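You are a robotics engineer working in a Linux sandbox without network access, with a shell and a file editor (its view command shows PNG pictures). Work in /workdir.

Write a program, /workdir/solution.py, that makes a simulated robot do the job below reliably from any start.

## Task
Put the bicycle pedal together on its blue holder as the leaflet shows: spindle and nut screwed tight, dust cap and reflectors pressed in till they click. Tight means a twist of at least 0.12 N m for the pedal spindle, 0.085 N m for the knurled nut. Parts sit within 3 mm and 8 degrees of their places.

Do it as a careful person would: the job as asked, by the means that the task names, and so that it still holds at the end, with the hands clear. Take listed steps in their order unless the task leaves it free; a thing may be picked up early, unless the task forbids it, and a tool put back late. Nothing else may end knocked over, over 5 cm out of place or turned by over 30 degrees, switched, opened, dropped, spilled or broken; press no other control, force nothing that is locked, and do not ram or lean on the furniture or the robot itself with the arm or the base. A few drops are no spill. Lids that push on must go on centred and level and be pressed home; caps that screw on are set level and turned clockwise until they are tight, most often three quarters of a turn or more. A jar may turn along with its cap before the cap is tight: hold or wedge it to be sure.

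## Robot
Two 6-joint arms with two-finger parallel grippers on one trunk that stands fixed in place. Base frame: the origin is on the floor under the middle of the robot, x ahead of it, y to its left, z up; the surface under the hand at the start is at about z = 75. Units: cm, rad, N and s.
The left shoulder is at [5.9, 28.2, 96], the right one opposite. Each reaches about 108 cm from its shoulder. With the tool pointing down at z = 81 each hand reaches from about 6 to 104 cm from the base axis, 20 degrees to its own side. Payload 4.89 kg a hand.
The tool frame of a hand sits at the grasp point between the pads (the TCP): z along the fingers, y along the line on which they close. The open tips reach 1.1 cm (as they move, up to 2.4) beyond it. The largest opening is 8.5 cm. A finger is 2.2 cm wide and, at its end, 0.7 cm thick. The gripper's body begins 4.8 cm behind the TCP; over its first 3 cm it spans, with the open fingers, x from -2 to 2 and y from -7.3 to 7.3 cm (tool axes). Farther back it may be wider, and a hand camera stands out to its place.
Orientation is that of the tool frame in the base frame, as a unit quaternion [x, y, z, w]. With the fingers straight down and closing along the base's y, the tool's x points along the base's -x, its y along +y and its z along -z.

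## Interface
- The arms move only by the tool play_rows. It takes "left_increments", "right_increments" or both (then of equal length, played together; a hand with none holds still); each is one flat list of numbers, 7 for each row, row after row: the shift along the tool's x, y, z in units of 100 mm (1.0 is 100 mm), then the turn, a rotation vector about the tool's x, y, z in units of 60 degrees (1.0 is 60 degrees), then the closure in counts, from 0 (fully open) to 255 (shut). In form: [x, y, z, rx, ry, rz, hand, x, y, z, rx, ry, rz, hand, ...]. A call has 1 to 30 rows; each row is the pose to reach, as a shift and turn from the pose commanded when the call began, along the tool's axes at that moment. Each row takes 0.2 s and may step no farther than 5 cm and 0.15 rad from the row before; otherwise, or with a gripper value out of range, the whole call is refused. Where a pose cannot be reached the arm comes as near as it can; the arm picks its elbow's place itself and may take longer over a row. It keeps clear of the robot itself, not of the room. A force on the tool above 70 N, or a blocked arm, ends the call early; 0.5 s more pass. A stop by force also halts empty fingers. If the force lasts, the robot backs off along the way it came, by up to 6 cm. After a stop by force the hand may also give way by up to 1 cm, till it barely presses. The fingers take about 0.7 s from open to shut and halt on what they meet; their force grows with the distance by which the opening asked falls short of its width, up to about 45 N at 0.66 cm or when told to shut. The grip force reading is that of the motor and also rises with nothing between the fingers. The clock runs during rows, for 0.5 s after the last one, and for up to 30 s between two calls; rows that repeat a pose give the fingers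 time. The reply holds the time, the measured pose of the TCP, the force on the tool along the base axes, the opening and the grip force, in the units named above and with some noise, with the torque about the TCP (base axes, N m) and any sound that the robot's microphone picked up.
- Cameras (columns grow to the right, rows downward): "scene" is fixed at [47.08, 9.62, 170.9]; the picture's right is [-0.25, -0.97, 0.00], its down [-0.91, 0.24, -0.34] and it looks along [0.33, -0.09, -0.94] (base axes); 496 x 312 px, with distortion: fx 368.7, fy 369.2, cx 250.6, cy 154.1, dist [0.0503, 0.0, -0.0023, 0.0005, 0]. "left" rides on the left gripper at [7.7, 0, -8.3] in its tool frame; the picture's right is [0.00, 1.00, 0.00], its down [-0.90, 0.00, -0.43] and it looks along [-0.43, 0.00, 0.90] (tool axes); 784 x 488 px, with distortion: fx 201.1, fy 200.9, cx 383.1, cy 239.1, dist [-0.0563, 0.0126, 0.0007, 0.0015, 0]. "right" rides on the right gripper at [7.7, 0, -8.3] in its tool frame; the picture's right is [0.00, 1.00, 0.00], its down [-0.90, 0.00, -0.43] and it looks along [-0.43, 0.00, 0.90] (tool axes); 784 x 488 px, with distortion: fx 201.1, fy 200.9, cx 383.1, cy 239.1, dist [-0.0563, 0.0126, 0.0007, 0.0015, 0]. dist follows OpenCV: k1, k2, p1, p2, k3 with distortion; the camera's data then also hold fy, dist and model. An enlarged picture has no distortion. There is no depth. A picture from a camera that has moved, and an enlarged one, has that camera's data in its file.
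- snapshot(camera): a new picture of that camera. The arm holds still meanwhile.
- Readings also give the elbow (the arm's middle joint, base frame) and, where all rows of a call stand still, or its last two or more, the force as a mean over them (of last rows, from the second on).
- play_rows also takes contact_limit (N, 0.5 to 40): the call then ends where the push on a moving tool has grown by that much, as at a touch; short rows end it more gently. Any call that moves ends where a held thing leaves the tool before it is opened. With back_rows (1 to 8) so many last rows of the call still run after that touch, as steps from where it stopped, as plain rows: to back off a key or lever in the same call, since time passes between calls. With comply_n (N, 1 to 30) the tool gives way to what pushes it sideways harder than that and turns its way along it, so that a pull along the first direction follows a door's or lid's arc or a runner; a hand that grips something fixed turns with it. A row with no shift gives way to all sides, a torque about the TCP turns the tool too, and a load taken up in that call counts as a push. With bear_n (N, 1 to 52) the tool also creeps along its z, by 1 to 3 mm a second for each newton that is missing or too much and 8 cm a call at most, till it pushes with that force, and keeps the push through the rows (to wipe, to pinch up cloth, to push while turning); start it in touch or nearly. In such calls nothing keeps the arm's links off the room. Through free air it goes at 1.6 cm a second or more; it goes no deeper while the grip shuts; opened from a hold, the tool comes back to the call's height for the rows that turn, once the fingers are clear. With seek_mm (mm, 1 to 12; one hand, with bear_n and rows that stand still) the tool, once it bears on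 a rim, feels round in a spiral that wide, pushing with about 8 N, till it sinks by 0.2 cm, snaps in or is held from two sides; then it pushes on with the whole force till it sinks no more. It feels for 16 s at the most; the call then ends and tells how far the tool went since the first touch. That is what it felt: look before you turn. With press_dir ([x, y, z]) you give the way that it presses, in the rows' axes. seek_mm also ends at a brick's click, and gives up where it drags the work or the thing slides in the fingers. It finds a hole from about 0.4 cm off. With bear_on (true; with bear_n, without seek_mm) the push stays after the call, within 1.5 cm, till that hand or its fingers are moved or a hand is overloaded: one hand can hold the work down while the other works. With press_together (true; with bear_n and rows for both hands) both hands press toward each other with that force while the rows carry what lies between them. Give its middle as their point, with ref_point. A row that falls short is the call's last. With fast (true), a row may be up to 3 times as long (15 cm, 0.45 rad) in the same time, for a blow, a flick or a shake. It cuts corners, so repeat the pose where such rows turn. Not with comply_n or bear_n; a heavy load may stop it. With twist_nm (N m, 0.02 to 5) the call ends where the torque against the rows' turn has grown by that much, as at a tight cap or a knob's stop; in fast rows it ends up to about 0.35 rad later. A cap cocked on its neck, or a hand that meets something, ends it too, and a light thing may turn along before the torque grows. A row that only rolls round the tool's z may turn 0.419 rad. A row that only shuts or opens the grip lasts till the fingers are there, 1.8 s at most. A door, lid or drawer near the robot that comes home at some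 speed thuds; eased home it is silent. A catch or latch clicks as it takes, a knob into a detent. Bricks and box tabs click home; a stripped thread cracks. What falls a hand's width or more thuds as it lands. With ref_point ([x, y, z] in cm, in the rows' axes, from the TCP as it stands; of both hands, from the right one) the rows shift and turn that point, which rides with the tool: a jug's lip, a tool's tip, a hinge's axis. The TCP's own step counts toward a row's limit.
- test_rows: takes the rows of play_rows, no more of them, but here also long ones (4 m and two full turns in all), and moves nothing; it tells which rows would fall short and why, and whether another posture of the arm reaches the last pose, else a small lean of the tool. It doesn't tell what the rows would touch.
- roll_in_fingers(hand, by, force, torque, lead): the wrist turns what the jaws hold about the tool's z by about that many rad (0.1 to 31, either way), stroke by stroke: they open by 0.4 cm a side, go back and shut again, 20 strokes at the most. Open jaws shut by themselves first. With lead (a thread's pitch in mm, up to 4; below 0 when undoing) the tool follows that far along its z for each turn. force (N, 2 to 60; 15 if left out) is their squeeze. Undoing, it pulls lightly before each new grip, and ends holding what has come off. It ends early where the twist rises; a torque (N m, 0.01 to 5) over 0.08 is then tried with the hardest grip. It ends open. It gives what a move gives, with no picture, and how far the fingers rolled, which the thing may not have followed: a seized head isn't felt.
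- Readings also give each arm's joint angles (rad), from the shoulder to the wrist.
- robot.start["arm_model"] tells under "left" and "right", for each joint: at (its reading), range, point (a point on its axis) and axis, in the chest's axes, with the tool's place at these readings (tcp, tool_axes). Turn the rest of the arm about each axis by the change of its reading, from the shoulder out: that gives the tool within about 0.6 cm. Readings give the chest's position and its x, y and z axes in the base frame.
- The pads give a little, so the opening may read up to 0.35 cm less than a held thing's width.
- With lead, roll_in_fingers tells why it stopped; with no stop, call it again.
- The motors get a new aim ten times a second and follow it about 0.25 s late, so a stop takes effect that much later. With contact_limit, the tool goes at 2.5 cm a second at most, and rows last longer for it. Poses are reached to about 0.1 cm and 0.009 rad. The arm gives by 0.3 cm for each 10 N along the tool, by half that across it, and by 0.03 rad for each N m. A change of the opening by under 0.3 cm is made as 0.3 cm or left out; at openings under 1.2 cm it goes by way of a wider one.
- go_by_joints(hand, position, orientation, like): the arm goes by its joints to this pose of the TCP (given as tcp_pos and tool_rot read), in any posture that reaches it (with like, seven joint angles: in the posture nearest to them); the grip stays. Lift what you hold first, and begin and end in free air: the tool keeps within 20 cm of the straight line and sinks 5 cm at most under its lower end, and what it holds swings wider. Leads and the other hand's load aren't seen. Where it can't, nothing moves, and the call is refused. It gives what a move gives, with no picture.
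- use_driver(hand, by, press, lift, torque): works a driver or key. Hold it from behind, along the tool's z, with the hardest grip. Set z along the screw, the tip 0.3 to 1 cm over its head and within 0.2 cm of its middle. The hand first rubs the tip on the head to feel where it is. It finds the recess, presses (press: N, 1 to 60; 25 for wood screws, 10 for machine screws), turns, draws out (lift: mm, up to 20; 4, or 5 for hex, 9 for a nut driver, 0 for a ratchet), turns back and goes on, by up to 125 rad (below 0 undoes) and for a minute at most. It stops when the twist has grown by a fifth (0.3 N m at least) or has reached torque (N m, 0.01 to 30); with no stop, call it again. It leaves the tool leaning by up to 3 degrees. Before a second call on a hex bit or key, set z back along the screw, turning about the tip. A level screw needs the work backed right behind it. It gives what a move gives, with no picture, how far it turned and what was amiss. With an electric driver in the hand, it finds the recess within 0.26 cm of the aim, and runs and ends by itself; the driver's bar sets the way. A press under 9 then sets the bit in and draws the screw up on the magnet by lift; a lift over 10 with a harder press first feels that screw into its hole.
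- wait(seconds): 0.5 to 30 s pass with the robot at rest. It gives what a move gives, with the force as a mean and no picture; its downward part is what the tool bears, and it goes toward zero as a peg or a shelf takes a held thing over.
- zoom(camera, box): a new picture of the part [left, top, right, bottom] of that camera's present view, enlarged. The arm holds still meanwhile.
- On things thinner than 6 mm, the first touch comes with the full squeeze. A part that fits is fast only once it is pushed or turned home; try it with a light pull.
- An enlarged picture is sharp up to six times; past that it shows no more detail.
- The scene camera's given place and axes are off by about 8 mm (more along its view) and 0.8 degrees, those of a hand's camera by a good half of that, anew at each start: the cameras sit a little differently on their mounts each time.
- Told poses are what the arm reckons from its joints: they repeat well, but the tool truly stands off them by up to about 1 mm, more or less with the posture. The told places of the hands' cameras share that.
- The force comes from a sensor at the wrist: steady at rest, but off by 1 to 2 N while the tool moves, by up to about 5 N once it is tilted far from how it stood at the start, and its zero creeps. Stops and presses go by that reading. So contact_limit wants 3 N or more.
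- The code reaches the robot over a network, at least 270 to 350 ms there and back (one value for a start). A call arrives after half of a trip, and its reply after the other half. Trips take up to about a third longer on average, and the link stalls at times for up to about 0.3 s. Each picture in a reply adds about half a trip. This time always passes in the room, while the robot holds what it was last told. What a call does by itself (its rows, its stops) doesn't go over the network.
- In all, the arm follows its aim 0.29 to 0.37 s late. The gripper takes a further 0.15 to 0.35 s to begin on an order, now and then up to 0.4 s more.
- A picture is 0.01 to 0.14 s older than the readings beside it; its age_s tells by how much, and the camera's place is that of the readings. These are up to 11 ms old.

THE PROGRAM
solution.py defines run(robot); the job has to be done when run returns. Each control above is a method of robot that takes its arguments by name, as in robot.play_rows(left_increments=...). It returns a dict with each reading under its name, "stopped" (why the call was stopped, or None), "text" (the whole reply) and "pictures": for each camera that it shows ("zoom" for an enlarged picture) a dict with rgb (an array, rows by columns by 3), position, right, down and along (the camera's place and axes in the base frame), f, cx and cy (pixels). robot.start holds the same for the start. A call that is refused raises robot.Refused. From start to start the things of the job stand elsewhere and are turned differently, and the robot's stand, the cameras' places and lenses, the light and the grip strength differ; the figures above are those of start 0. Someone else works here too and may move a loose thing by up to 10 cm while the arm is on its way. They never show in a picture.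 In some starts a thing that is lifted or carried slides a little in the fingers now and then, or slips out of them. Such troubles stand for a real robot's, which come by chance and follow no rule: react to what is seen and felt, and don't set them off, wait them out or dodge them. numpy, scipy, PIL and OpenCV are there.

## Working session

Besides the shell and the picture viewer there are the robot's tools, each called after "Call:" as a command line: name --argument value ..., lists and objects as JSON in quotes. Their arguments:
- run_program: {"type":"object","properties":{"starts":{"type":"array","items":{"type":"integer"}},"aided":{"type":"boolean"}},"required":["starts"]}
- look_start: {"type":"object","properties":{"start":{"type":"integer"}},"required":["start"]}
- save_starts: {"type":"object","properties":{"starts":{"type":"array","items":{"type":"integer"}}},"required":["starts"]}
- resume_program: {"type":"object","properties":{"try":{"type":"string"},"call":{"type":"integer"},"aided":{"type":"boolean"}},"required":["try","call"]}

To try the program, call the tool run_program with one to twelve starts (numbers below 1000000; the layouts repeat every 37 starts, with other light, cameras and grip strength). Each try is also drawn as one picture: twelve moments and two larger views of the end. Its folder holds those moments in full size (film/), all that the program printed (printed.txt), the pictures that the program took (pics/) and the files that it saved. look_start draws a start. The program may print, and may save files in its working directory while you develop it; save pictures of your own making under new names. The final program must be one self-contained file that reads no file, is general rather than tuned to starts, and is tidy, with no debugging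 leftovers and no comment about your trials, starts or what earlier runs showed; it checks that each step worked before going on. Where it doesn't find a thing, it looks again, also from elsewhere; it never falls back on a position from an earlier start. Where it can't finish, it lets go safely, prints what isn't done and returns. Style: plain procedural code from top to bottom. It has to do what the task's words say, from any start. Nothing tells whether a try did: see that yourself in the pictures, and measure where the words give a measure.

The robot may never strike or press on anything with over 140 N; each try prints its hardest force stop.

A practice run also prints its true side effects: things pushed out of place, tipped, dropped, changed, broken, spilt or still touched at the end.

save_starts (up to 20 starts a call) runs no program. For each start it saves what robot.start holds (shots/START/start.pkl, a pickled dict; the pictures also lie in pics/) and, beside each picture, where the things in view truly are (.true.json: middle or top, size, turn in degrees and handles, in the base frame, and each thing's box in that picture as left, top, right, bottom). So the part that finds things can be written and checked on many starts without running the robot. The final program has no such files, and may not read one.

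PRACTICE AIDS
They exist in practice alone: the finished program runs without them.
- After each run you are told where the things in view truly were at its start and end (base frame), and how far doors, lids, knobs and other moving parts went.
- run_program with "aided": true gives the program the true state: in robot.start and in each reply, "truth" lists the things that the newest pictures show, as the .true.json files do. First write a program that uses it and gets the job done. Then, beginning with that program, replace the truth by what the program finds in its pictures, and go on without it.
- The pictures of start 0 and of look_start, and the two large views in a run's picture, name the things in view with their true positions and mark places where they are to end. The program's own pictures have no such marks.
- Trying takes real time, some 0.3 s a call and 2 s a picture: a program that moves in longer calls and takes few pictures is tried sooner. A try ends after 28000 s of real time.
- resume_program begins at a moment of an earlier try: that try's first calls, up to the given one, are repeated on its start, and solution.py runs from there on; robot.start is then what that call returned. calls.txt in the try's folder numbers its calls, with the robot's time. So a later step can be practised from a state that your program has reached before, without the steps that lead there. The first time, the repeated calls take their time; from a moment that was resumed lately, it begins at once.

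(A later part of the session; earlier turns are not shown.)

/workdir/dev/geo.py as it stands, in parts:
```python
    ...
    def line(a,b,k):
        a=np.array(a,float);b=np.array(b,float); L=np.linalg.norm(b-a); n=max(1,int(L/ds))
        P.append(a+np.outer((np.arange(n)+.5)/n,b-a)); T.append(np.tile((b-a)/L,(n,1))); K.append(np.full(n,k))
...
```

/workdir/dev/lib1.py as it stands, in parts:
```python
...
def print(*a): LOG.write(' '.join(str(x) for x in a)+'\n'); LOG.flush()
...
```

View /workdir/pics/m.png

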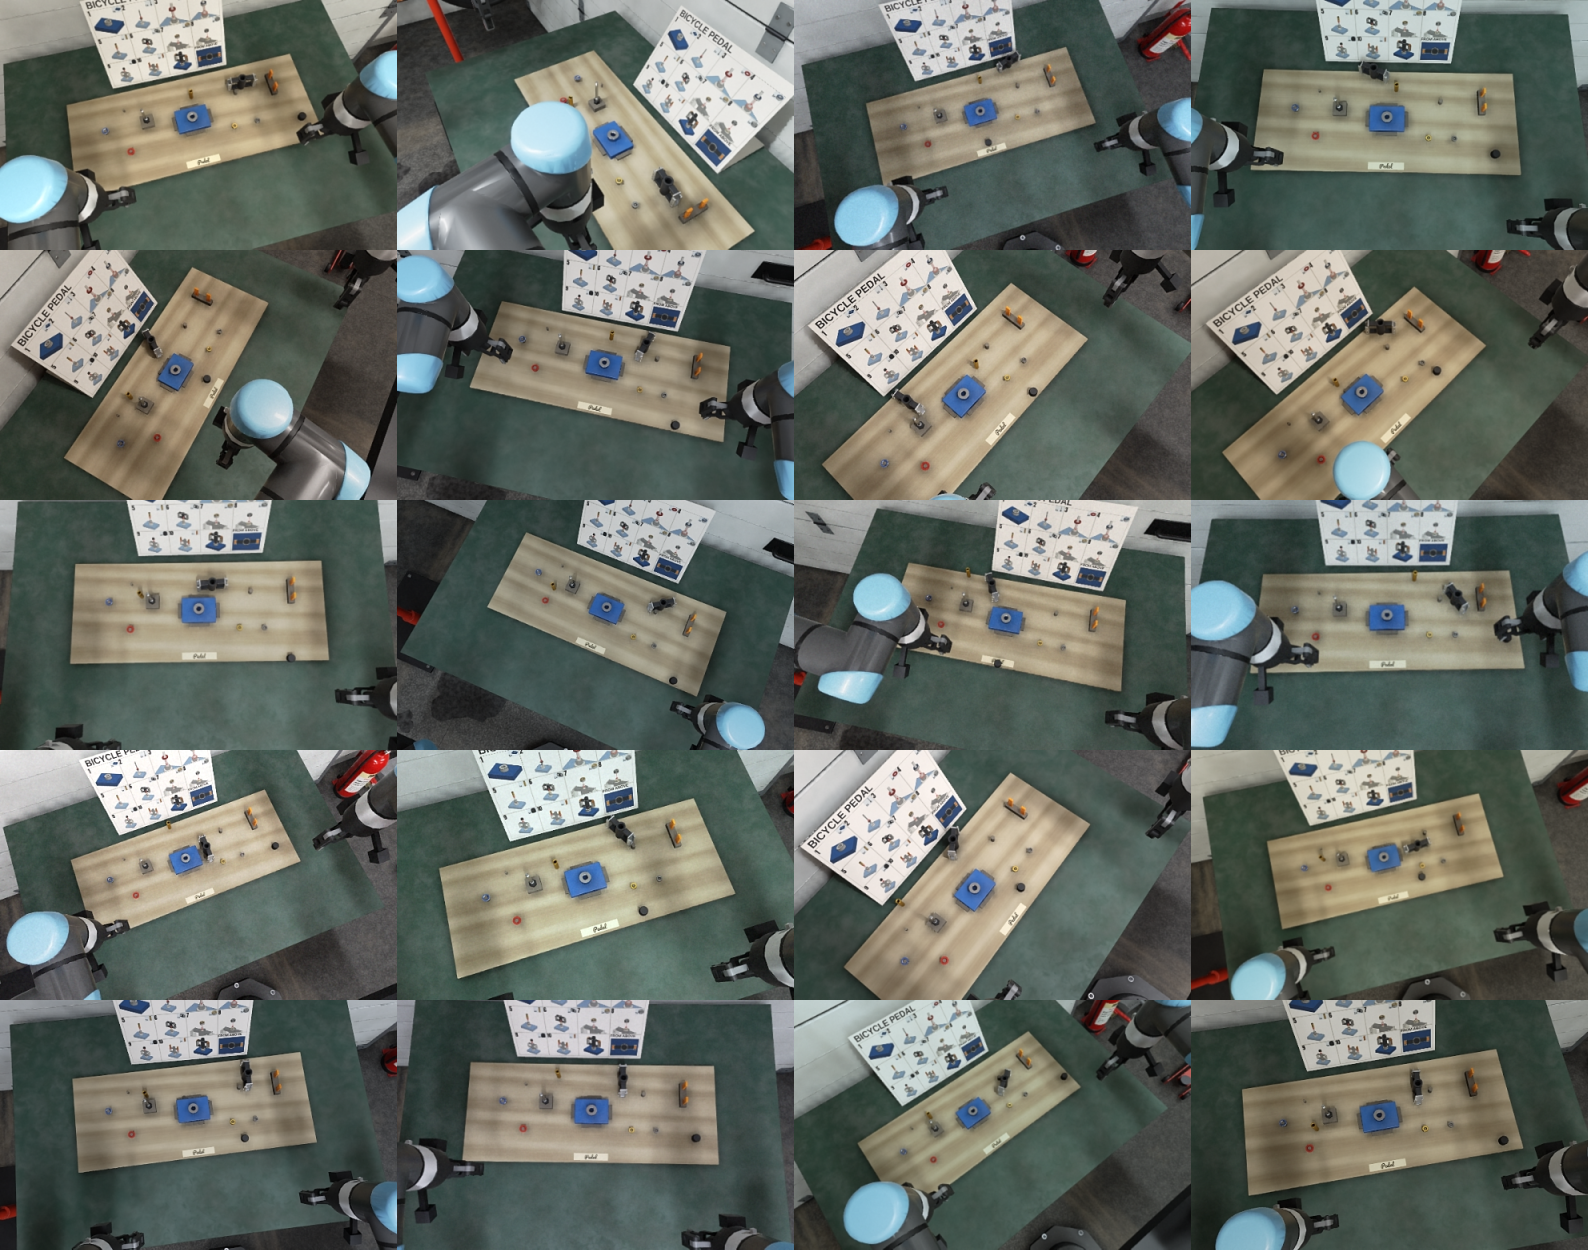

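```bash
mkdir -p /workdir/src; cd /workdir/src; cat > a_base.py <<'EOF'
"""Puts the bicycle pedal together on its blue holder. Units: cm, N, N m and degrees."""
import cv2
import numpy as np
from scipy.ndimage import map_coordinates
from scipy.optimize import least_squares
from scipy.spatial.transform import Rotation


# ---------------------------------------------------------------- the kit

def prism(corners, z0, z1, colour):
    return {'corners': np.array(corners, float), 'z': (z0, z1), 'colour': colour}


def block(x0, x1, y0, y1, z0, z1, colour):
    (x0, x1), (y0, y1) = sorted((x0, x1)), sorted((y0, y1))
    return prism([(x0, y0), (x1, y0), (x1, y1), (x0, y1)], z0, z1, colour)


def polygon(radius, sides):
    angles = np.arange(sides) * 2 * np.pi / sides
    return radius * np.c_[np.cos(angles), np.sin(angles)]


def tube(radius, bore, z0, z1, colour):
    return dict(prism(polygon(radius, 16), z0, z1, colour), radius=radius, bore=bore)


def body_shape():
    shape = [tube(1.4, 0.97, 0, 6.1, 'black')]
    for s in (-1, 1):
        shape += [block(1.15 * s, 3.8 * s, -0.8, 0.8, 0.4, 1.2, 'black'),
                  block(1.15 * s, 3.8 * s, -0.8, 0.8, 4.9, 5.7, 'black'),
                  block(3.8 * s, 4.1 * s, -1.2, 1.2, 0.3, 5.78, 'steel'),
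                  block(4.1 * s, 4.92 * s, 0.88, 1.2, 0.3, 4.8, 'steel'),
                  block(4.1 * s, 4.92 * s, -1.2, -0.88, 0.3, 4.8, 'steel'),
                  block(4.1 * s, 4.92 * s, -0.88, 0.88, 0.3, 0.8, 'steel')]
    return shape


# Each shape stands on the origin of its own frame, with z up.
SHAPE = {
    'holder': [block(-4, 4, -5.5, 5.5, 0, 2.0, 'blue'), tube(1.7, 0.75, 2.0, 3.6, 'steel')],
    'spindle': [tube(0.7, 0, 0, 1.2, 'steel'), prism(polygon(1.155, 6), 1.2, 2.4, 'black'),
                tube(0.6, 0, 2.4, 3.6, 'steel'), tube(0.4, 0, 3.6, 10.45, 'steel')],
    'seal': [tube(1.15, 0.68, 0, 0.4, 'red')],
    'large bearing': [tube(1.1, 0.62, 0, 0.78, 'steel'), tube(0.986, 0.76, 0.7, 0.8, 'blue')],
    'sleeve': [tube(0.7, 0.45, 0, 5.0, 'yellow')],
    'body': body_shape(),
    'small bearing': [tube(0.9, 0.42, 0, 0.78, 'steel'), tube(0.793, 0.56, 0.7, 0.8, 'yellow')],
    'nut': [tube(0.84, 0.45, 0, 0.9, 'steel')],
    'cap': [tube(1.3, 0, 0, 1.72, 'black'), tube(1.08, 0, 1.72, 1.97, 'black')],
    'reflector': [block(-0.3, 0.3, -0.8, 0.8, 0, 5.0, 'orange')],
}
WIDTH = {'spindle': 0.8, 'seal': 2.3, 'large bearing': 2.2, 'sleeve': 1.4, 'body': 2.8,
         'small bearing': 1.8, 'nut': 1.7, 'cap': 2.6, 'reflector': 0.6}
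# Height of each part's foot above the holder's foot once it is home.
SEAT = {'spindle': 2.4, 'seal': 4.8, 'large bearing': 5.2, 'sleeve': 6.0, 'body': 5.3,
        'small bearing': 10.95, 'nut': 11.85, 'cap': 11.4, 'reflector': 6.1}
BOSS_TOP, SPINDLE_TOP, SLOT_OUT, PITCH = 3.6, 12.9, 4.45, 0.125
UP = np.array([0.0, 0.0, 1.0])

S = {}


class Trouble(Exception):
    """The job cannot go on."""


def kind(name):
    return name.rstrip(' 12')


def height(name):
    return max(piece['z'][1] for piece in SHAPE[kind(name)])


def spin(degrees, axis=UP):
    return Rotation.from_rotvec(np.radians(degrees) * np.asarray(axis, float)).as_matrix()


def heading(vector):
    return np.degrees(np.arctan2(vector[1], vector[0]))


def wrap(degrees, period=360):
    return (degrees + period / 2) % period - period / 2


def corners_of(piece):
    return np.array([[x, y, z] for x, y in piece['corners'] for z in piece['z']])


# ---------------------------------------------------------------- moving the arms

SIDE = {'left': 1, 'right': -1}


def call(control, **arguments):
    reply = getattr(S['robot'], control)(**arguments)
    if 'left_tcp_pos' in reply:
        S['reply'] = reply
    log_call(control, arguments, reply)  #DEV
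    return reply


def tool_axes(az, tilt):
    """Fingers down, leaning by tilt towards the heading az; they close along a level line."""
    a, t = np.radians(az), np.radians(tilt)
    ca, sa, ct, st = np.cos(a), np.sin(a), np.cos(t), np.sin(t)
    return np.array([[-ca * ct, -sa, ca * st], [-sa * ct, ca, sa * st], [-st, 0, -ct]])


def pose(hand):
    reply = S['reply']
    return np.array(reply[hand + '_tcp_pos'], float), Rotation.from_quat(reply[hand + '_tool_rot']).as_matrix()


def angles(hand):
    R = pose(hand)[1]
    return wrap(heading(R[:, 1]) - 90), np.degrees(np.arctan2(-R[2, 0], -R[2, 2]))


def opening(hand):
    return S['reply'][hand + '_grip_width']


def play(hand, rows, **options):
    """Plays rows of (shift in cm, rotation vector in rad), both in the tool's axes."""
    closure = float(np.clip(255 * (1 - S['gap'][hand] / 8.5), 0, 255))
    flat = [float(v) for shift, turn in rows for v in (*np.divide(shift, 10), *np.multiply(turn, 3 / np.pi), closure)]
    return call('play_rows', **{hand + '_increments': flat}, **options)


def jaws(hand, gap, rows=1):
    S['gap'][hand] = gap
    return play(hand, [(np.zeros(3), np.zeros(3))] * rows)


def go(hand, point, az, tilt, spot=(0, 0, 0), step=4.0, **options):
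    """Takes a spot of the tool along a straight line to a point; True if nothing stopped it."""
    while True:
        p0, R0 = pose(hand)
        az0, tilt0 = angles(hand)
        start = p0 + R0 @ spot
        way = np.asarray(point) - start
        swing = np.hypot(az - az0, tilt - tilt0)
        count = int(max(1, np.ceil((np.linalg.norm(way) + np.radians(swing) * np.linalg.norm(spot)) / step),
                        np.ceil(swing / 7)))
        askew = Rotation.from_matrix(tool_axes(az0, tilt0).T @ R0).as_rotvec()
        count = max(count, int(np.ceil(np.linalg.norm(askew) / 0.02)))
        rows = []
        for share in np.arange(1, min(count, 24) + 1) / count:
            R = tool_axes(az0 + share * (az - az0), tilt0 + share * (tilt - tilt0))
            R = R @ Rotation.from_rotvec((1 - share) * askew).as_matrix()
            rows.append((R0.T @ (start + share * way - R @ spot - p0), Rotation.from_matrix(R0.T @ R).as_rotvec()))
        reply = play(hand, rows, **options)
        if reply['stopped'] or 'out of reach' in reply['text']:
            return False
        if count <= 24:
            return True


def shift(hand, way, step=3.0, **options):
    """Shifts the tool without turning it; True if nothing stopped it."""
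    way = pose(hand)[1].T @ way
    count = int(np.clip(np.ceil(np.linalg.norm(way) / step), 1, 30))
    return not play(hand, [(way * i / count, np.zeros(3)) for i in range(1, count + 1)], **options)['stopped']


def rise(hand, z):
    """Straight up to z. After a push the arm first has to unbend, so this may take two goes."""
    for _ in range(3):
        if z - pose(hand)[0][2] > 0.3:
            shift(hand, UP * (z - pose(hand)[0][2]))


def bear(hand, force, rows=8, **options):
    down = [float(v) for v in pose(hand)[1].T @ -UP]
    return play(hand, [(np.zeros(3), np.zeros(3))] * rows, bear_n=force, press_dir=down, **options)


def turn(hand, centre, degrees, lead=0.0, rest=0, **options):
    """Turns the tool about the upright line through centre; it rises by lead for each turn to the left."""
    p, R = pose(hand)
    axis = R.T @ UP
    step = 20 if axis[2] < -0.9999 else 8
    count = int(np.ceil(abs(degrees) / step))
    rows = [(axis * lead * a / 360, axis * np.radians(a)) for a in np.arange(1, count + 1) * degrees / count]
    if 'bear_n' in options:
        options['press_dir'] = [float(v) for v in -axis]
    point = [float(v) for v in R.T @ ([centre[0], centre[1], p[2]] - p)]
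    return play(hand, (rows + rows[-1:] * rest)[:30], ref_point=point, **options)


def twist_on(hand, centre):
    """The twist that the hand feels about the upright line through centre."""
    arm = (pose(hand)[0] - centre) / 100
    force = S['reply'][hand + '_force']
    return S['reply'][hand + '_moment'][2] + arm[0] * force[1] - arm[1] * force[0]
EOF
cat > b_plan.py <<'EOF'


# ---------------------------------------------------------------- reach and room

CELL = 0.25
AZIMUTHS = np.arange(-150, 151, 10.0)
TILTS = (0, 3, 6, 10, 15, 20, 25, 30, 35, 40, 45, 50)


def slack(hand, p, R):
    """How much further the arm could stretch in this pose; below 0 it is out of reach."""
    wrist = p - 24.2 * R[:, 2] - [6, 42 * SIDE[hand], 96]
    swing = np.arctan2(wrist[1], wrist[0]) + SIDE[hand] * np.arcsin(13.4 / max(np.hypot(*wrist[:2]), 14))
    across = np.array([-np.sin(swing), np.cos(swing), 0])
    link = np.cross(R[:, 2], across)
    if np.linalg.norm(link) < 0.4:
        return -9.0
    link /= np.linalg.norm(link)
    if abs(np.arctan2(link @ R[:, 1], -link @ R[:, 0])) > 2.95:
        return -9.0
    wrist -= 10 * link
    return 80.8 - np.linalg.norm(wrist - across * (wrist @ across))


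def tip_reach(gap):
    """How far the fingertips reach beyond the TCP at this opening."""
    return np.sqrt(5.7 ** 2 - (gap / 2 - 0.6) ** 2) - 3.3


def gripper_shape(gap):
    y, tip = gap / 2, tip_reach(gap)
    shape = [block(-2, 2, -3.8, 3.8, -7.8, -4.8, 'robot'), block(-3.8, 3.8, -3.8, 3.8, -18, -7.8, 'robot'),
             block(-5.4, -3.2, -1.6, 1.6, -12.3, -8.2, 'robot')]
    for s in (-1, 1):
        shape += [block(-1.1, 1.1, y * s, (y + 0.72) * s, tip - 3.75, tip, 'robot'),
                  block(-0.9, 0.9, (y + 0.7) * s, (y + 1.3) * s, tip - 4.7, tip - 0.65, 'robot'),
                  block(-1.8, 1.8, y * s, min(y + 3.6, 7.3) * s, tip - 6.2, tip - 4.3, 'robot'),
                  block(-1.8, 1.8, y * s, min(y + 4.9, 7.3) * s, -5.5, tip - 6.2, 'robot'),
                  block(-2, 2, 3 * s, 7.2 * s, -10, -5.5, 'robot')]
    return shape + [block(3.8, 10, -1.6, 1.6, -12, -8.2, 'robot')]


def gripper_points(gap):
    """Points all over the gripper and its camera, in the tool's frame."""
    key = round(gap, 1)
    if key not in S['hulls']:
        points = []
        for piece in gripper_shape(key):
            low, high = corners_of(piece).min(0), corners_of(piece).max(0)
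            spacing = 0.5 if high[2] > 0 else 1.0
            ticks = [np.linspace(a, b, int(np.ceil((b - a) / spacing)) + 1) for a, b in zip(low, high)]
            grid = np.stack(np.meshgrid(*ticks), -1).reshape(-1, 3)
            points.append(grid[((grid == low) | (grid == high)).any(1)])
        S['hulls'][key] = np.vstack(points)
    return S['hulls'][key]


def placed(name):
    """Where a part is that has been fitted on the holder."""
    p, Q = S['holder']
    offset, axes = S['fitted'][name]
    return p + Q @ offset, Q @ axes


def scenery(without=()):
    """Everything known on the board, as (shape, place, axes)."""
    things = [(SHAPE['holder'], *S['holder'])] + S['fixtures']
    things += [(SHAPE[kind(n)], *placed(n)) for n in S['fitted'] if n not in without]
    return things + [(SHAPE[kind(n)], *where) for n, where in S['loose'].items() if n not in without]


def relief(without=()):
    """Height maps of the board and what stands on it, widened by a narrow and by a roomy margin."""
    p, Q = S['holder']
    origin = p[:2] - [45, 70]
    cells = np.stack(np.meshgrid(np.arange(0, 90, CELL), np.arange(0, 140, CELL)), -1) + origin
    local = (cells - p[:2]) @ Q[:2, :2]
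    heights = np.where((np.abs(local) < [16.6, 41.1]).all(-1), p[2], p[2] - 1.2)
    leaflet = np.minimum(p[2] + 2.2 * (local[..., 0] - 18.5), p[2] + 27)
    heights = np.maximum(heights, leaflet).astype(np.float32)
    for shape, place, axes in scenery(without):
        for piece in shape:
            corners = corners_of(piece) @ axes.T + place
            mask = np.zeros(heights.shape, np.uint8)
            cv2.fillConvexPoly(mask, cv2.convexHull(np.rint((corners[:, :2] - origin) / CELL).astype(np.int32)), 1)
            heights[mask > 0] = np.maximum(heights[mask > 0], corners[:, 2].max())
    discs = [cv2.getStructuringElement(cv2.MORPH_ELLIPSE, (n, n)) for n in (3, 9)]
    return origin, [cv2.dilate(heights, disc) for disc in discs]


def crowding(land, p, R, gap):
    """0 where the gripper can come straight down to this pose with room to spare, more if it is tight."""
    origin, (narrow, roomy) = land
    points = gripper_points(gap) @ R.T + p
    column, row = np.clip(np.rint((points[:, :2] - origin) / CELL).astype(int), 0, np.array(narrow.shape[::-1]) - 1).T
    if (points[:, 2] - narrow[row, column]).min() < 0.1:
        return np.inf
    upper = gripper_points(gap)[:, 2] < -1.5
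    return 12.0 * ((points[:, 2] - roomy[row, column] - 0.8 * upper).min() < 0.1)


def top_of_all(without=()):
    return max((corners_of(piece) @ Q[2] + p[2]).max() for shape, p, Q in scenery(without) for piece in shape)


def travel_height(R, hanging=0.0, without=()):
    """TCP height at which the gripper and what hangs from it pass over everything."""
    return top_of_all(without) + 1.2 + max(hanging, -(gripper_points(3.0) @ R[2]).min())


def pose_cost(hand, land, p, R, gap, z_high):
    """What it costs to come down from z_high to this pose; infinite if that cannot be done."""
    spare = min(slack(hand, p, R), slack(hand, np.r_[p[:2], max(z_high, p[2])], R) + 0.3)
    if spare < 0:
        return np.inf
    return 4 * max(0.0, 1.2 - spare) + crowding(land, p, R, gap)


def best_stance(point, spot, gap, tilts, azimuths=AZIMUTHS, without=(), hands=SIDE):
    """The hand and lean with which a spot of the tool is best brought to a point."""
    land, best = relief(without), (np.inf,)
    for tilt in tilts:
        z_high = travel_height(tool_axes(0, tilt))
        for hand in hands:
            for az in azimuths:
                cost = abs(tilt - tilts[0]) + 0.02 * abs(az) + 2 * (hand != S['busy'])
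                if cost < best[0]:
                    R = tool_axes(az, tilt)
                    cost += pose_cost(hand, land, point - R @ spot(tilt), R, gap, z_high)
                    best = min(best, (cost, hand, az, tilt), key=lambda option: option[0])
    return best[1:] if np.isfinite(best[0]) else None


# For each part: the height of the grasp above its foot, that point's place along the fingers,
# and the leans with which the spindle's tip stays clear of the palm.
GRASP = {'spindle': (9.0, 0.9, 0), 'seal': (0.2, 1.9, 25), 'large bearing': (0.4, 1.9, 20), 'sleeve': (4.0, 1.2, 0),
         'body': (5.1, 1.4, 0), 'small bearing': (0.45, 2.0, 0), 'nut': (0.5, 2.0, 0), 'cap': (1.25, 1.8, 0),
         'reflector': (4.3, 1.8, 0)}


def grasps(name, where):
    """Ways to take a part, as (cost, az, tilt, TCP, open gap)."""
    p, Q = where
    up, along, least_tilt = GRASP[kind(name)]
    if kind(name) == 'body':
        ways = [(0.2 * abs(a), heading(Q[:, 0]) + a + b) for a in range(-30, 31, 10) for b in (0, 180)]
    elif kind(name) == 'reflector':
        ways = [(0, heading(Q[:, 1]) + b) for b in (0, 180)]
    else:
        ways = [(0, az) for az in AZIMUTHS]
    for tilt in TILTS:
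        if tilt >= least_tilt:
            for cost, az in ways:
                if abs(wrap(az)) <= 150:
                    R = tool_axes(az, tilt)
                    for extra, spot, spare in ((0, (0, 0, along), 1.2), (8, (0, 0, along), 0.6)):
                        yield (cost + extra + tilt + 0.02 * abs(wrap(az)), wrap(az), tilt,
                               p + Q[:, 2] * up - R @ spot, WIDTH[kind(name)] + spare)


def plan_carry(name, goal, free_turn, without):
    """Chooses the hand and the grasp with which a part can be taken and brought to its goal."""
    p, Q = S['loose'][name]
    here, there = relief([name]), relief([name, *without])
    best, arrivals = (np.inf,), {}
    for cost, az, tilt, tcp, gap in sorted(grasps(name, (p, Q)), key=lambda g: g[0]):
        if cost >= best[0]:
            break
        R = tool_axes(az, tilt)
        foot = R.T @ (p - tcp)
        z_high = travel_height(R, tcp[2] - p[2], [name])
        ends = AZIMUTHS if free_turn else [wrap(az + heading(goal[1][:, 0]) - heading(Q[:, 0]) + b) for b in (0, 180)]
        for hand in SIDE:
            total = cost + 2 * (hand != S['busy']) + pose_cost(hand, here, tcp, R, gap, z_high)
            for end in ends if total < best[0] else ():
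                key = hand, round(end), tilt, round(gap, 1)
                if key not in arrivals and abs(end) <= 150:
                    R_end = tool_axes(end, tilt)
                    arrivals[key] = pose_cost(hand, there, goal[0] - R_end @ foot, R_end, gap, z_high)
                score = total + arrivals.get(key, np.inf) + 0.02 * abs(end - az)
                if score < best[0]:
                    best = score, dict(hand=hand, az=az, tilt=tilt, spot=R.T @ (p + Q[:, 2] * GRASP[kind(name)][0] - tcp), gap=gap, end=end)
    return best[1] if np.isfinite(best[0]) else None
EOF
cat > t_plan.py <<'EOF'
import json,sys,time
exec(open('a_base.py').read()+open('b_plan.py').read())
NAMES={'seal ring':'seal','spacer sleeve':'sleeve','pedal body':'body','pedal spindle':'spindle','knurled nut':'nut','dust cap':'cap','pedal reflector':'reflector'}
def load(s):
    T={}
    for c in ['scene','left','right']:
        for t in json.load(open(f'../shots/{s}/pics/000_{c}.true.json'))['things']: T[(t['name'],tuple(t['centre']))]=t
    L={}
    for t in T.values():
        n=NAMES.get(t['name'],t['name'])
        if n=='reflector': n+=' 2' if 'reflector 1' in L else ' 1'
        if kind(n) in WIDTH: L[n]=(np.r_[t['centre'][:2],t['foot_top_z'][0]],spin(t['yaw']))
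    H=np.r_[L['spindle'][0][:2]-[3,15],76.2]
    return H,L
for s in range(20):
    H,L=load(s)
    if len(sys.argv)>1:
        d=np.array([float(sys.argv[1]),float(sys.argv[2]),76.2])-H; H=H+d; L={n:(p+d,Q) for n,(p,Q) in L.items()}
    S.update(holder=(H,np.eye(3)),fixtures=[],loose=L,fitted={},hulls={},busy='left')
    out=[];t0=time.time()
    for n in ['spindle','seal','large bearing','sleeve','body','small bearing','nut','cap','reflector 1','reflector 2']:
        if n not in L: out.append(n+' missing'); continue
        k=kind(n); off=np.array([0,{'reflector 1':-4.45,'reflector 2':4.45}.get(n,0),SEAT[k]])
        goal=(H+off+UP*{'spindle':0.7,'small bearing':1.6,'nut':0.8,'reflector':1.6,'large bearing':0.6}.get(k,0),spin(90))
        pl=plan_carry(n,goal,k not in('body','reflector'),[m for m in S['fitted'] if m!='cap'])
        out.append(n[:3]+(':NONE' if pl is None else f":{pl['hand'][0]}{pl['tilt']}/{pl['az']:.0f}>{pl['end']:.0f}"))
        if pl: S['busy']=pl['hand']
        del L[n]; S['fitted'][n]=(off,spin(90))
    print(s,H[:2],' '.join(out),round(time.time()-t0,1))
EOF
python3 t_plan.py; python3 t_plan.py 89 -1
```

```text
0 [84.  4.] spi:l0/0>0 sea:l25/0>0 lar:l20/0>0 sle:l15/-30>-30 bod:r10/66>70 sma:l0/0>0 nut:r6/0>0 cap:r6/0>0 ref:r3/0>0 ref:r15/0>0 1.1
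1 [89.  9.] spi:l3/0>0 sea:l25/-40>-40 lar:l20/0>0 sle:l3/0>-10 bod:r25/56>60 sma:l3/-20>-20 nut:l10/-30>-30 cap:l3/0>0 ref:r20/0>0 ref:r35/0>0 1.1
2 [84.  4.] spi:l0/0>0 sea:l25/0>0 lar:l20/0>0 sle:l25/-40>-40 bod:r50/78>60 sma:l0/0>0 nut:r6/0>0 cap:l0/0>0 ref:r3/0>0 ref:r15/0>0 1.2
3 [84.  4.] spi:l0/0>0 sea:l25/0>0 lar:l20/0>0 sle:r25/20>20 bod:r45/37>60 sma:l0/0>0 nut:r6/0>0 cap:r6/0>0 ref:r3/0>0 ref:r15/0>0 1.2
4 [84.  4.] spi:l0/0>0 sea:l25/0>0 lar:l20/0>0 sle:l6/0>0 bod:l30/-40>-100 sma:l0/0>0 nut:r6/0>0 cap:l0/0>0 ref:r3/0>0 ref:r15/0>0 0.8
5 [84.  9.] spi:l0/0>0 sea:l25/0>0 lar:l20/0>0 sle:l15/-20>-20 bod:l25/-20>-90 sma:l0/0>0 nut:l3/-20>-20 cap:l0/0>0 ref:r10/0>0 ref:r20/0>0 0.8
6 [84. -6.] spi:l6/0>-30 sea:l25/0>0 lar:l20/0>0 sle:r0/0>0 bod:l20/10>-90 sma:r0/0>0 nut:r0/0>0 cap:r0/0>0 ref:r0/0>0 ref:r3/0>0 0.7
7 [84.  9.] spi:l0/0>0 sea:l25/0>0 lar:l20/0>0 sle:l6/-10>-10 bod:r20/36>80 sma:l0/0>0 nut:l3/-20>-20 cap:l0/0>0 ref:r10/0>0 ref:r20/0>0 0.8
8 [84.  4.] spi:l0/0>0 sea:l25/0>0 lar:l20/0>0 sle:l0/0>0 bod:r20/64>60 sma:l0/0>0 nut:r6/0>0 cap:r6/0>0 ref:r3/0>0 ref:r15/0>0 0.8
9 [84.  4.] spi:l0/0>0 sea:l25/0>0 lar:l20/0>0 sle:l0/0>0 bod:r20/-44>100 sma:l0/0>0 nut:r6/0>0 cap:r6/0>0 ref:r3/0>0 ref:r15/0>0 0.8
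10 [84.  4.] spi:l0/0>0 sea:l25/0>0 lar:l20/0>0 sle:l15/-10>-10 bod:l15/-1>60 sma:l0/0>0 nut:r6/0>0 cap:l0/0>0 ref:r3/0>0 ref:r15/0>0 0.9
11 [84. -1.] spi:l3/0>0 sea:l25/0>0 lar:l20/0>0 sle:r20/20>20 bod:r0/31>90 sma:r0/0>0 nut:r0/0>0 cap:r0/0>0 ref:r0/0>0 ref:r6/0>0 0.8
12 [84.  4.] spi:l0/0>0 sea:l25/0>0 lar:l20/0>0 sle:l30/-10>-10 bod:l10/10>-80 sma:l0/0>0 nut:r6/0>0 cap:r6/0>0 ref:r3/0>0 ref:r15/0>0 1.0
13 [84. -1.] spi:l3/0>0 sea:l25/0>0 lar:l20/0>0 sle:l10/0>0 bod:r15/29>90 sma:r0/0>0 nut:r0/0>0 cap:r0/0>0 ref:r0/0>0 ref:r6/0>0 0.7
14 [84.  4.] spi:l0/0>0 sea:l25/0>0 lar:l20/0>0 sle:l15/-10>-10 bod:l40/-46>-80 sma:l0/0>0 nut:r6/0>0 cap:l0/0>0 ref:r3/0>0 ref:r15/0>0 1.0
15 [84.  9.] spi:l0/0>0 sea:l25/0>0 lar:l20/0>0 sle:l0/0>0 bod:l10/-63>-70 sma:l0/0>0 nut:l3/-20>-20 cap:l0/0>0 ref:r10/0>0 ref:r20/0>0 0.6
16 [89.  9.] spi:l3/0>0 sea:l25/0>0 lar:l20/0>0 sle:l10/0>0 bod:r30/-22>70 sma:l3/-20>-20 nut:l10/-30>-30 cap:l3/0>0 ref:r20/0>0 ref:r35/0>0 1.0
17 [84.  4.] spi:l0/0>0 sea:l25/0>0 lar:l20/0>0 sle:l15/0>0 bod:r20/1>90 sma:l0/0>0 nut:r6/0>0 cap:r6/0>0 ref:r3/0>0 ref:r15/0>0 0.9
18 [84. -1.] spi:l3/0>0 sea:l25/0>0 lar:l20/0>0 sle:l10/0>0 bod:r0/-56>-90 sma:r0/0>0 nut:r0/0>0 cap:r0/0>0 ref:r0/0>0 ref:r6/0>0 0.7
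19 [89.  4.] spi:l6/0>-20 sea:l25/0>0 lar:l20/0>0 sle:l10/0>0 bod:r25/-15>80 sma:l10/-10>-10 nut:r15/0>10 cap:r15/0>10 ref:r15/0>0 ref:r25/0>0 1.4
0 [89. -1.] spi:l10/-10>-20 sea:l25/0>0 lar:l20/0>0 sle:r40/70>70 bod:r20/56>60 sma:r10/0>0 nut:r10/0>0 cap:r10/0>10 ref:r6/0>0 ref:r15/0>0 1.5
1 [89. -1.] spi:l10/-10>-20 sea:l25/-40>-40 lar:l20/0>0 sle:l15/0>0 bod:r15/66>70 sma:r10/0>0 nut:r10/0>0 cap:r10/0>10 ref:r6/0>0 ref:r15/0>0 1.4
2 [89. -1.] spi:l10/-10>-20 sea:l25/0>0 lar:l20/0>0 sle:r35/10>10 bod:NONE sma:r10/0>0 nut:r10/0>0 cap:r10/0>10 ref:r6/0>0 ref:r15/0>0 1.7
3 [89. -1.] spi:l10/-10>-20 sea:l25/0>0 lar:l20/0>0 sle:r30/50>50 bod:NONE sma:r10/0>0 nut:r10/0>0 cap:r10/0>10 ref:r6/0>0 ref:r15/0>0 1.6
4 [89. -1.] spi:l10/-10>-20 sea:l25/0>0 lar:l20/0>0 sle:l20/0>0 bod:NONE sma:r10/0>0 nut:r10/0>0 cap:r10/0>10 ref:r6/0>0 ref:r15/0>0 1.4
5 [89. -1.] spi:l10/-10>-20 sea:l25/0>0 lar:l20/0>0 sle:r30/30>30 bod:r25/-20>90 sma:r10/0>0 nut:r10/0>0 cap:r10/0>10 ref:r6/0>0 ref:r15/0>0 1.4
6 [89. -1.] spi:l10/-10>-20 sea:l25/0>0 lar:l20/0>0 sle:r10/20>20 bod:l30/10>-90 sma:r10/0>0 nut:r10/0>0 cap:r10/0>10 ref:r6/0>0 ref:r15/0>0 1.3
7 [89. -1.] spi:l10/-10>-20 sea:l25/0>0 lar:l20/0>0 sle:l30/-60>-60 bod:r25/36>80 sma:r10/0>0 nut:r10/0>0 cap:r10/0>10 ref:r6/0>0 ref:r15/0>0 1.5
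8 [89. -1.] spi:l10/-10>-20 sea:l25/0>0 lar:l20/0>0 sle:l15/0>0 bod:r30/64>60 sma:r10/0>0 nut:r10/0>0 cap:r10/0>10 ref:r6/0>0 ref:r15/0>0 1.3
9 [89. -1.] spi:l10/-10>-20 sea:l25/0>0 lar:l20/0>0 sle:l15/0>0 bod:r40/-54>90 sma:r10/0>0 nut:r10/0>0 cap:r10/0>10 ref:r6/0>0 ref:r15/0>0 1.4
10 [89. -1.] spi:l10/-10>-20 sea:l25/0>0 lar:l20/0>0 sle:l30/-10>-10 bod:r50/9>70 sma:r10/0>0 nut:r10/0>0 cap:r10/0>10 ref:r6/0>0 ref:r15/0>0 1.6
11 [89. -1.] spi:l10/-10>-20 sea:l25/0>0 lar:l20/0>0 sle:r30/20>20 bod:r15/11>70 sma:r10/0>0 nut:r10/0>0 cap:r10/0>10 ref:r6/0>0 ref:r15/0>0 1.5
12 [89. -1.] spi:l10/-10>-20 sea:l25/0>0 lar:l20/0>0 sle:l50/-30>-30 bod:r25/0>90 sma:r10/0>0 nut:r10/0>0 cap:r10/0>10 ref:r6/0>0 ref:r15/0>0 1.7
13 [89. -1.] spi:l10/-10>-20 sea:l25/0>0 lar:l20/0>0 sle:l20/-20>-20 bod:r25/29>90 sma:r10/0>0 nut:r10/0>0 cap:r10/0>10 ref:r6/0>0 ref:r15/0>0 1.4
14 [89. -1.] spi:l10/-10>-20 sea:l25/0>0 lar:l20/0>0 sle:l30/-10>-10 bod:NONE sma:r10/0>0 nut:r10/0>0 cap:r10/0>10 ref:r6/0>0 ref:r15/0>0 1.7
15 [89. -1.] spi:l10/-10>-20 sea:l25/0>0 lar:l20/0>0 sle:l15/0>0 bod:r15/77>70 sma:r10/0>0 nut:r10/0>0 cap:r10/0>10 ref:r6/0>0 ref:r15/0>0 1.3
16 [89. -1.] spi:l10/-10>-20 sea:l25/0>0 lar:l20/0>0 sle:l15/0>0 bod:r20/-12>80 sma:r10/0>0 nut:r10/0>0 cap:r10/0>10 ref:r6/0>0 ref:r15/0>0 1.3
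17 [89. -1.] spi:l10/-10>-20 sea:l25/0>0 lar:l20/0>0 sle:l30/-10>-10 bod:r25/1>90 sma:r10/0>0 nut:r10/0>0 cap:r10/0>10 ref:r6/0>0 ref:r15/0>0 1.4
18 [89. -1.] spi:l10/-10>-20 sea:l25/0>0 lar:l20/0>0 sle:l20/0>0 bod:r15/94>60 sma:r10/0>0 nut:r10/0>0 cap:r10/0>10 ref:r6/0>0 ref:r15/0>0 1.3
19 [89. -1.] spi:l10/-10>-20 sea:l25/0>0 lar:l20/0>0 sle:l15/0>0 bod:r20/-15>80 sma:r10/0>0 nut:r10/0>0 cap:r10/0>10 ref:r6/0>0 ref:r15/0>0 1.3
```

```bash
cd /workdir; ls; ls src dev; cat src/a_base.py
```

```text
dev
mont.py
pics
pk.py
runs
shots
solution.py
src
start0
tab.py
dev:
ba.py
e1.py
e10.py
e11.py
e12.py
e13.py
e14.py
e15.py
e2.py
e3.py
e4.py
e5.py
e6.py
e7.py
e8.py
e9.py
geo.py
lib0.py
lib1.py
m1.py

src:
a_base.py
b_plan.py
t_plan.py
"""Puts the bicycle pedal together on its blue holder. Units: cm, N, N m and degrees."""
import cv2
import numpy as np
from scipy.ndimage import map_coordinates
from scipy.optimize import least_squares
from scipy.spatial.transform import Rotation


# ---------------------------------------------------------------- the kit

def prism(corners, z0, z1, colour):
    return {'corners': np.array(corners, float), 'z': (z0, z1), 'colour': colour}


def block(x0, x1, y0, y1, z0, z1, colour):
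    (x0, x1), (y0, y1) = sorted((x0, x1)), sorted((y0, y1))
    return prism([(x0, y0), (x1, y0), (x1, y1), (x0, y1)], z0, z1, colour)


def polygon(radius, sides):
    angles = np.arange(sides) * 2 * np.pi / sides
    return radius * np.c_[np.cos(angles), np.sin(angles)]


def tube(radius, bore, z0, z1, colour):
    return dict(prism(polygon(radius, 16), z0, z1, colour), radius=radius, bore=bore)


def body_shape():
    shape = [tube(1.4, 0.97, 0, 6.1, 'black')]
    for s in (-1, 1):
        shape += [block(1.15 * s, 3.8 * s, -0.8, 0.8, 0.4, 1.2, 'black'),
                  block(1.15 * s, 3.8 * s, -0.8, 0.8, 4.9, 5.7, 'black'),
                  block(3.8 * s, 4.1 * s, -1.2, 1.2, 0.3, 5.78, 'steel'),
                  block(4.1 * s, 4.92 * s, 0.88, 1.2, 0.3, 4.8, 'steel'),
                  block(4.1 * s, 4.92 * s, -1.2, -0.88, 0.3, 4.8, 'steel'),
                  block(4.1 * s, 4.92 * s, -0.88, 0.88, 0.3, 0.8, 'steel')]
    return shape


# Each shape stands on the origin of its own frame, with z up.
SHAPE = {
    'holder': [block(-4, 4, -5.5, 5.5, 0, 2.0, 'blue'), tube(1.7, 0.75, 2.0, 3.6, 'steel')],
    'spindle': [tube(0.7, 0, 0, 1.2, 'steel'), prism(polygon(1.155, 6), 1.2, 2.4, 'black'),
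                tube(0.6, 0, 2.4, 3.6, 'steel'), tube(0.4, 0, 3.6, 10.45, 'steel')],
    'seal': [tube(1.15, 0.68, 0, 0.4, 'red')],
    'large bearing': [tube(1.1, 0.62, 0, 0.78, 'steel'), tube(0.986, 0.76, 0.7, 0.8, 'blue')],
    'sleeve': [tube(0.7, 0.45, 0, 5.0, 'yellow')],
    'body': body_shape(),
    'small bearing': [tube(0.9, 0.42, 0, 0.78, 'steel'), tube(0.793, 0.56, 0.7, 0.8, 'yellow')],
    'nut': [tube(0.84, 0.45, 0, 0.9, 'steel')],
    'cap': [tube(1.3, 0, 0, 1.72, 'black'), tube(1.08, 0, 1.72, 1.97, 'black')],
    'reflector': [block(-0.3, 0.3, -0.8, 0.8, 0, 5.0, 'orange')],
}
WIDTH = {'spindle': 0.8, 'seal': 2.3, 'large bearing': 2.2, 'sleeve': 1.4, 'body': 2.8,
         'small bearing': 1.8, 'nut': 1.7, 'cap': 2.6, 'reflector': 0.6}
# Height of each part's foot above the holder's foot once it is home.
SEAT = {'spindle': 2.4, 'seal': 4.8, 'large bearing': 5.2, 'sleeve': 6.0, 'body': 5.3,
        'small bearing': 10.95, 'nut': 11.85, 'cap': 11.4, 'reflector': 6.1}
BOSS_TOP, SPINDLE_TOP, SLOT_OUT, PITCH = 3.6, 12.9, 4.45, 0.125
UP = np.array([0.0, 0.0, 1.0])

S = {}


class Trouble(Exception):
    """The job cannot go on."""


def kind(name):
    return name.rstrip(' 12')


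def height(name):
    return max(piece['z'][1] for piece in SHAPE[kind(name)])


def spin(degrees, axis=UP):
    return Rotation.from_rotvec(np.radians(degrees) * np.asarray(axis, float)).as_matrix()


def heading(vector):
    return np.degrees(np.arctan2(vector[1], vector[0]))


def wrap(degrees, period=360):
    return (degrees + period / 2) % period - period / 2


def corners_of(piece):
    return np.array([[x, y, z] for x, y in piece['corners'] for z in piece['z']])


# ---------------------------------------------------------------- moving the arms

SIDE = {'left': 1, 'right': -1}


def call(control, **arguments):
    reply = getattr(S['robot'], control)(**arguments)
    if 'left_tcp_pos' in reply:
        S['reply'] = reply
    log_call(control, arguments, reply)  #DEV
    return reply


def tool_axes(az, tilt):
    """Fingers down, leaning by tilt towards the heading az; they close along a level line."""
    a, t = np.radians(az), np.radians(tilt)
    ca, sa, ct, st = np.cos(a), np.sin(a), np.cos(t), np.sin(t)
    return np.array([[-ca * ct, -sa, ca * st], [-sa * ct, ca, sa * st], [-st, 0, -ct]])


def pose(hand):
    reply = S['reply']
    return np.array(reply[hand + '_tcp_pos'], float), Rotation.from_quat(reply[hand + '_tool_rot']).as_matrix()


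def angles(hand):
    R = pose(hand)[1]
    return wrap(heading(R[:, 1]) - 90), np.degrees(np.arctan2(-R[2, 0], -R[2, 2]))


def opening(hand):
    return S['reply'][hand + '_grip_width']


def play(hand, rows, **options):
    """Plays rows of (shift in cm, rotation vector in rad), both in the tool's axes."""
    closure = float(np.clip(255 * (1 - S['gap'][hand] / 8.5), 0, 255))
    flat = [float(v) for shift, turn in rows for v in (*np.divide(shift, 10), *np.multiply(turn, 3 / np.pi), closure)]
    return call('play_rows', **{hand + '_increments': flat}, **options)


def jaws(hand, gap, rows=1):
    S['gap'][hand] = gap
    return play(hand, [(np.zeros(3), np.zeros(3))] * rows)


def go(hand, point, az, tilt, spot=(0, 0, 0), step=4.0, **options):
    """Takes a spot of the tool along a straight line to a point; True if nothing stopped it."""
    while True:
        p0, R0 = pose(hand)
        az0, tilt0 = angles(hand)
        start = p0 + R0 @ spot
        way = np.asarray(point) - start
        swing = np.hypot(az - az0, tilt - tilt0)
        count = int(max(1, np.ceil((np.linalg.norm(way) + np.radians(swing) * np.linalg.norm(spot)) / step),
                        np.ceil(swing / 7)))
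        askew = Rotation.from_matrix(tool_axes(az0, tilt0).T @ R0).as_rotvec()
        count = max(count, int(np.ceil(np.linalg.norm(askew) / 0.02)))
        rows = []
        for share in np.arange(1, min(count, 24) + 1) / count:
            R = tool_axes(az0 + share * (az - az0), tilt0 + share * (tilt - tilt0))
            R = R @ Rotation.from_rotvec((1 - share) * askew).as_matrix()
            rows.append((R0.T @ (start + share * way - R @ spot - p0), Rotation.from_matrix(R0.T @ R).as_rotvec()))
        reply = play(hand, rows, **options)
        if reply['stopped'] or 'out of reach' in reply['text']:
            return False
        if count <= 24:
            return True


def shift(hand, way, step=3.0, **options):
    """Shifts the tool without turning it; True if nothing stopped it."""
    way = pose(hand)[1].T @ way
    count = int(np.clip(np.ceil(np.linalg.norm(way) / step), 1, 30))
    return not play(hand, [(way * i / count, np.zeros(3)) for i in range(1, count + 1)], **options)['stopped']


def rise(hand, z):
    """Straight up to z. After a push the arm first has to unbend, so this may take two goes."""
    for _ in range(3):
        if z - pose(hand)[0][2] > 0.3:
            shift(hand, UP * (z - pose(hand)[0][2]))


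def bear(hand, force, rows=8, **options):
    down = [float(v) for v in pose(hand)[1].T @ -UP]
    return play(hand, [(np.zeros(3), np.zeros(3))] * rows, bear_n=force, press_dir=down, **options)


def turn(hand, centre, degrees, lead=0.0, rest=0, **options):
    """Turns the tool about the upright line through centre; it rises by lead for each turn to the left."""
    p, R = pose(hand)
    axis = R.T @ UP
    step = 20 if axis[2] < -0.9999 else 8
    count = int(np.ceil(abs(degrees) / step))
    rows = [(axis * lead * a / 360, axis * np.radians(a)) for a in np.arange(1, count + 1) * degrees / count]
    if 'bear_n' in options:
        options['press_dir'] = [float(v) for v in -axis]
    point = [float(v) for v in R.T @ ([centre[0], centre[1], p[2]] - p)]
    return play(hand, (rows + rows[-1:] * rest)[:30], ref_point=point, **options)


def twist_on(hand, centre):
    """The twist that the hand feels about the upright line through centre."""
    arm = (pose(hand)[0] - centre) / 100
    force = S['reply'][hand + '_force']
    return S['reply'][hand + '_moment'][2] + arm[0] * force[1] - arm[1] * force[0]
```

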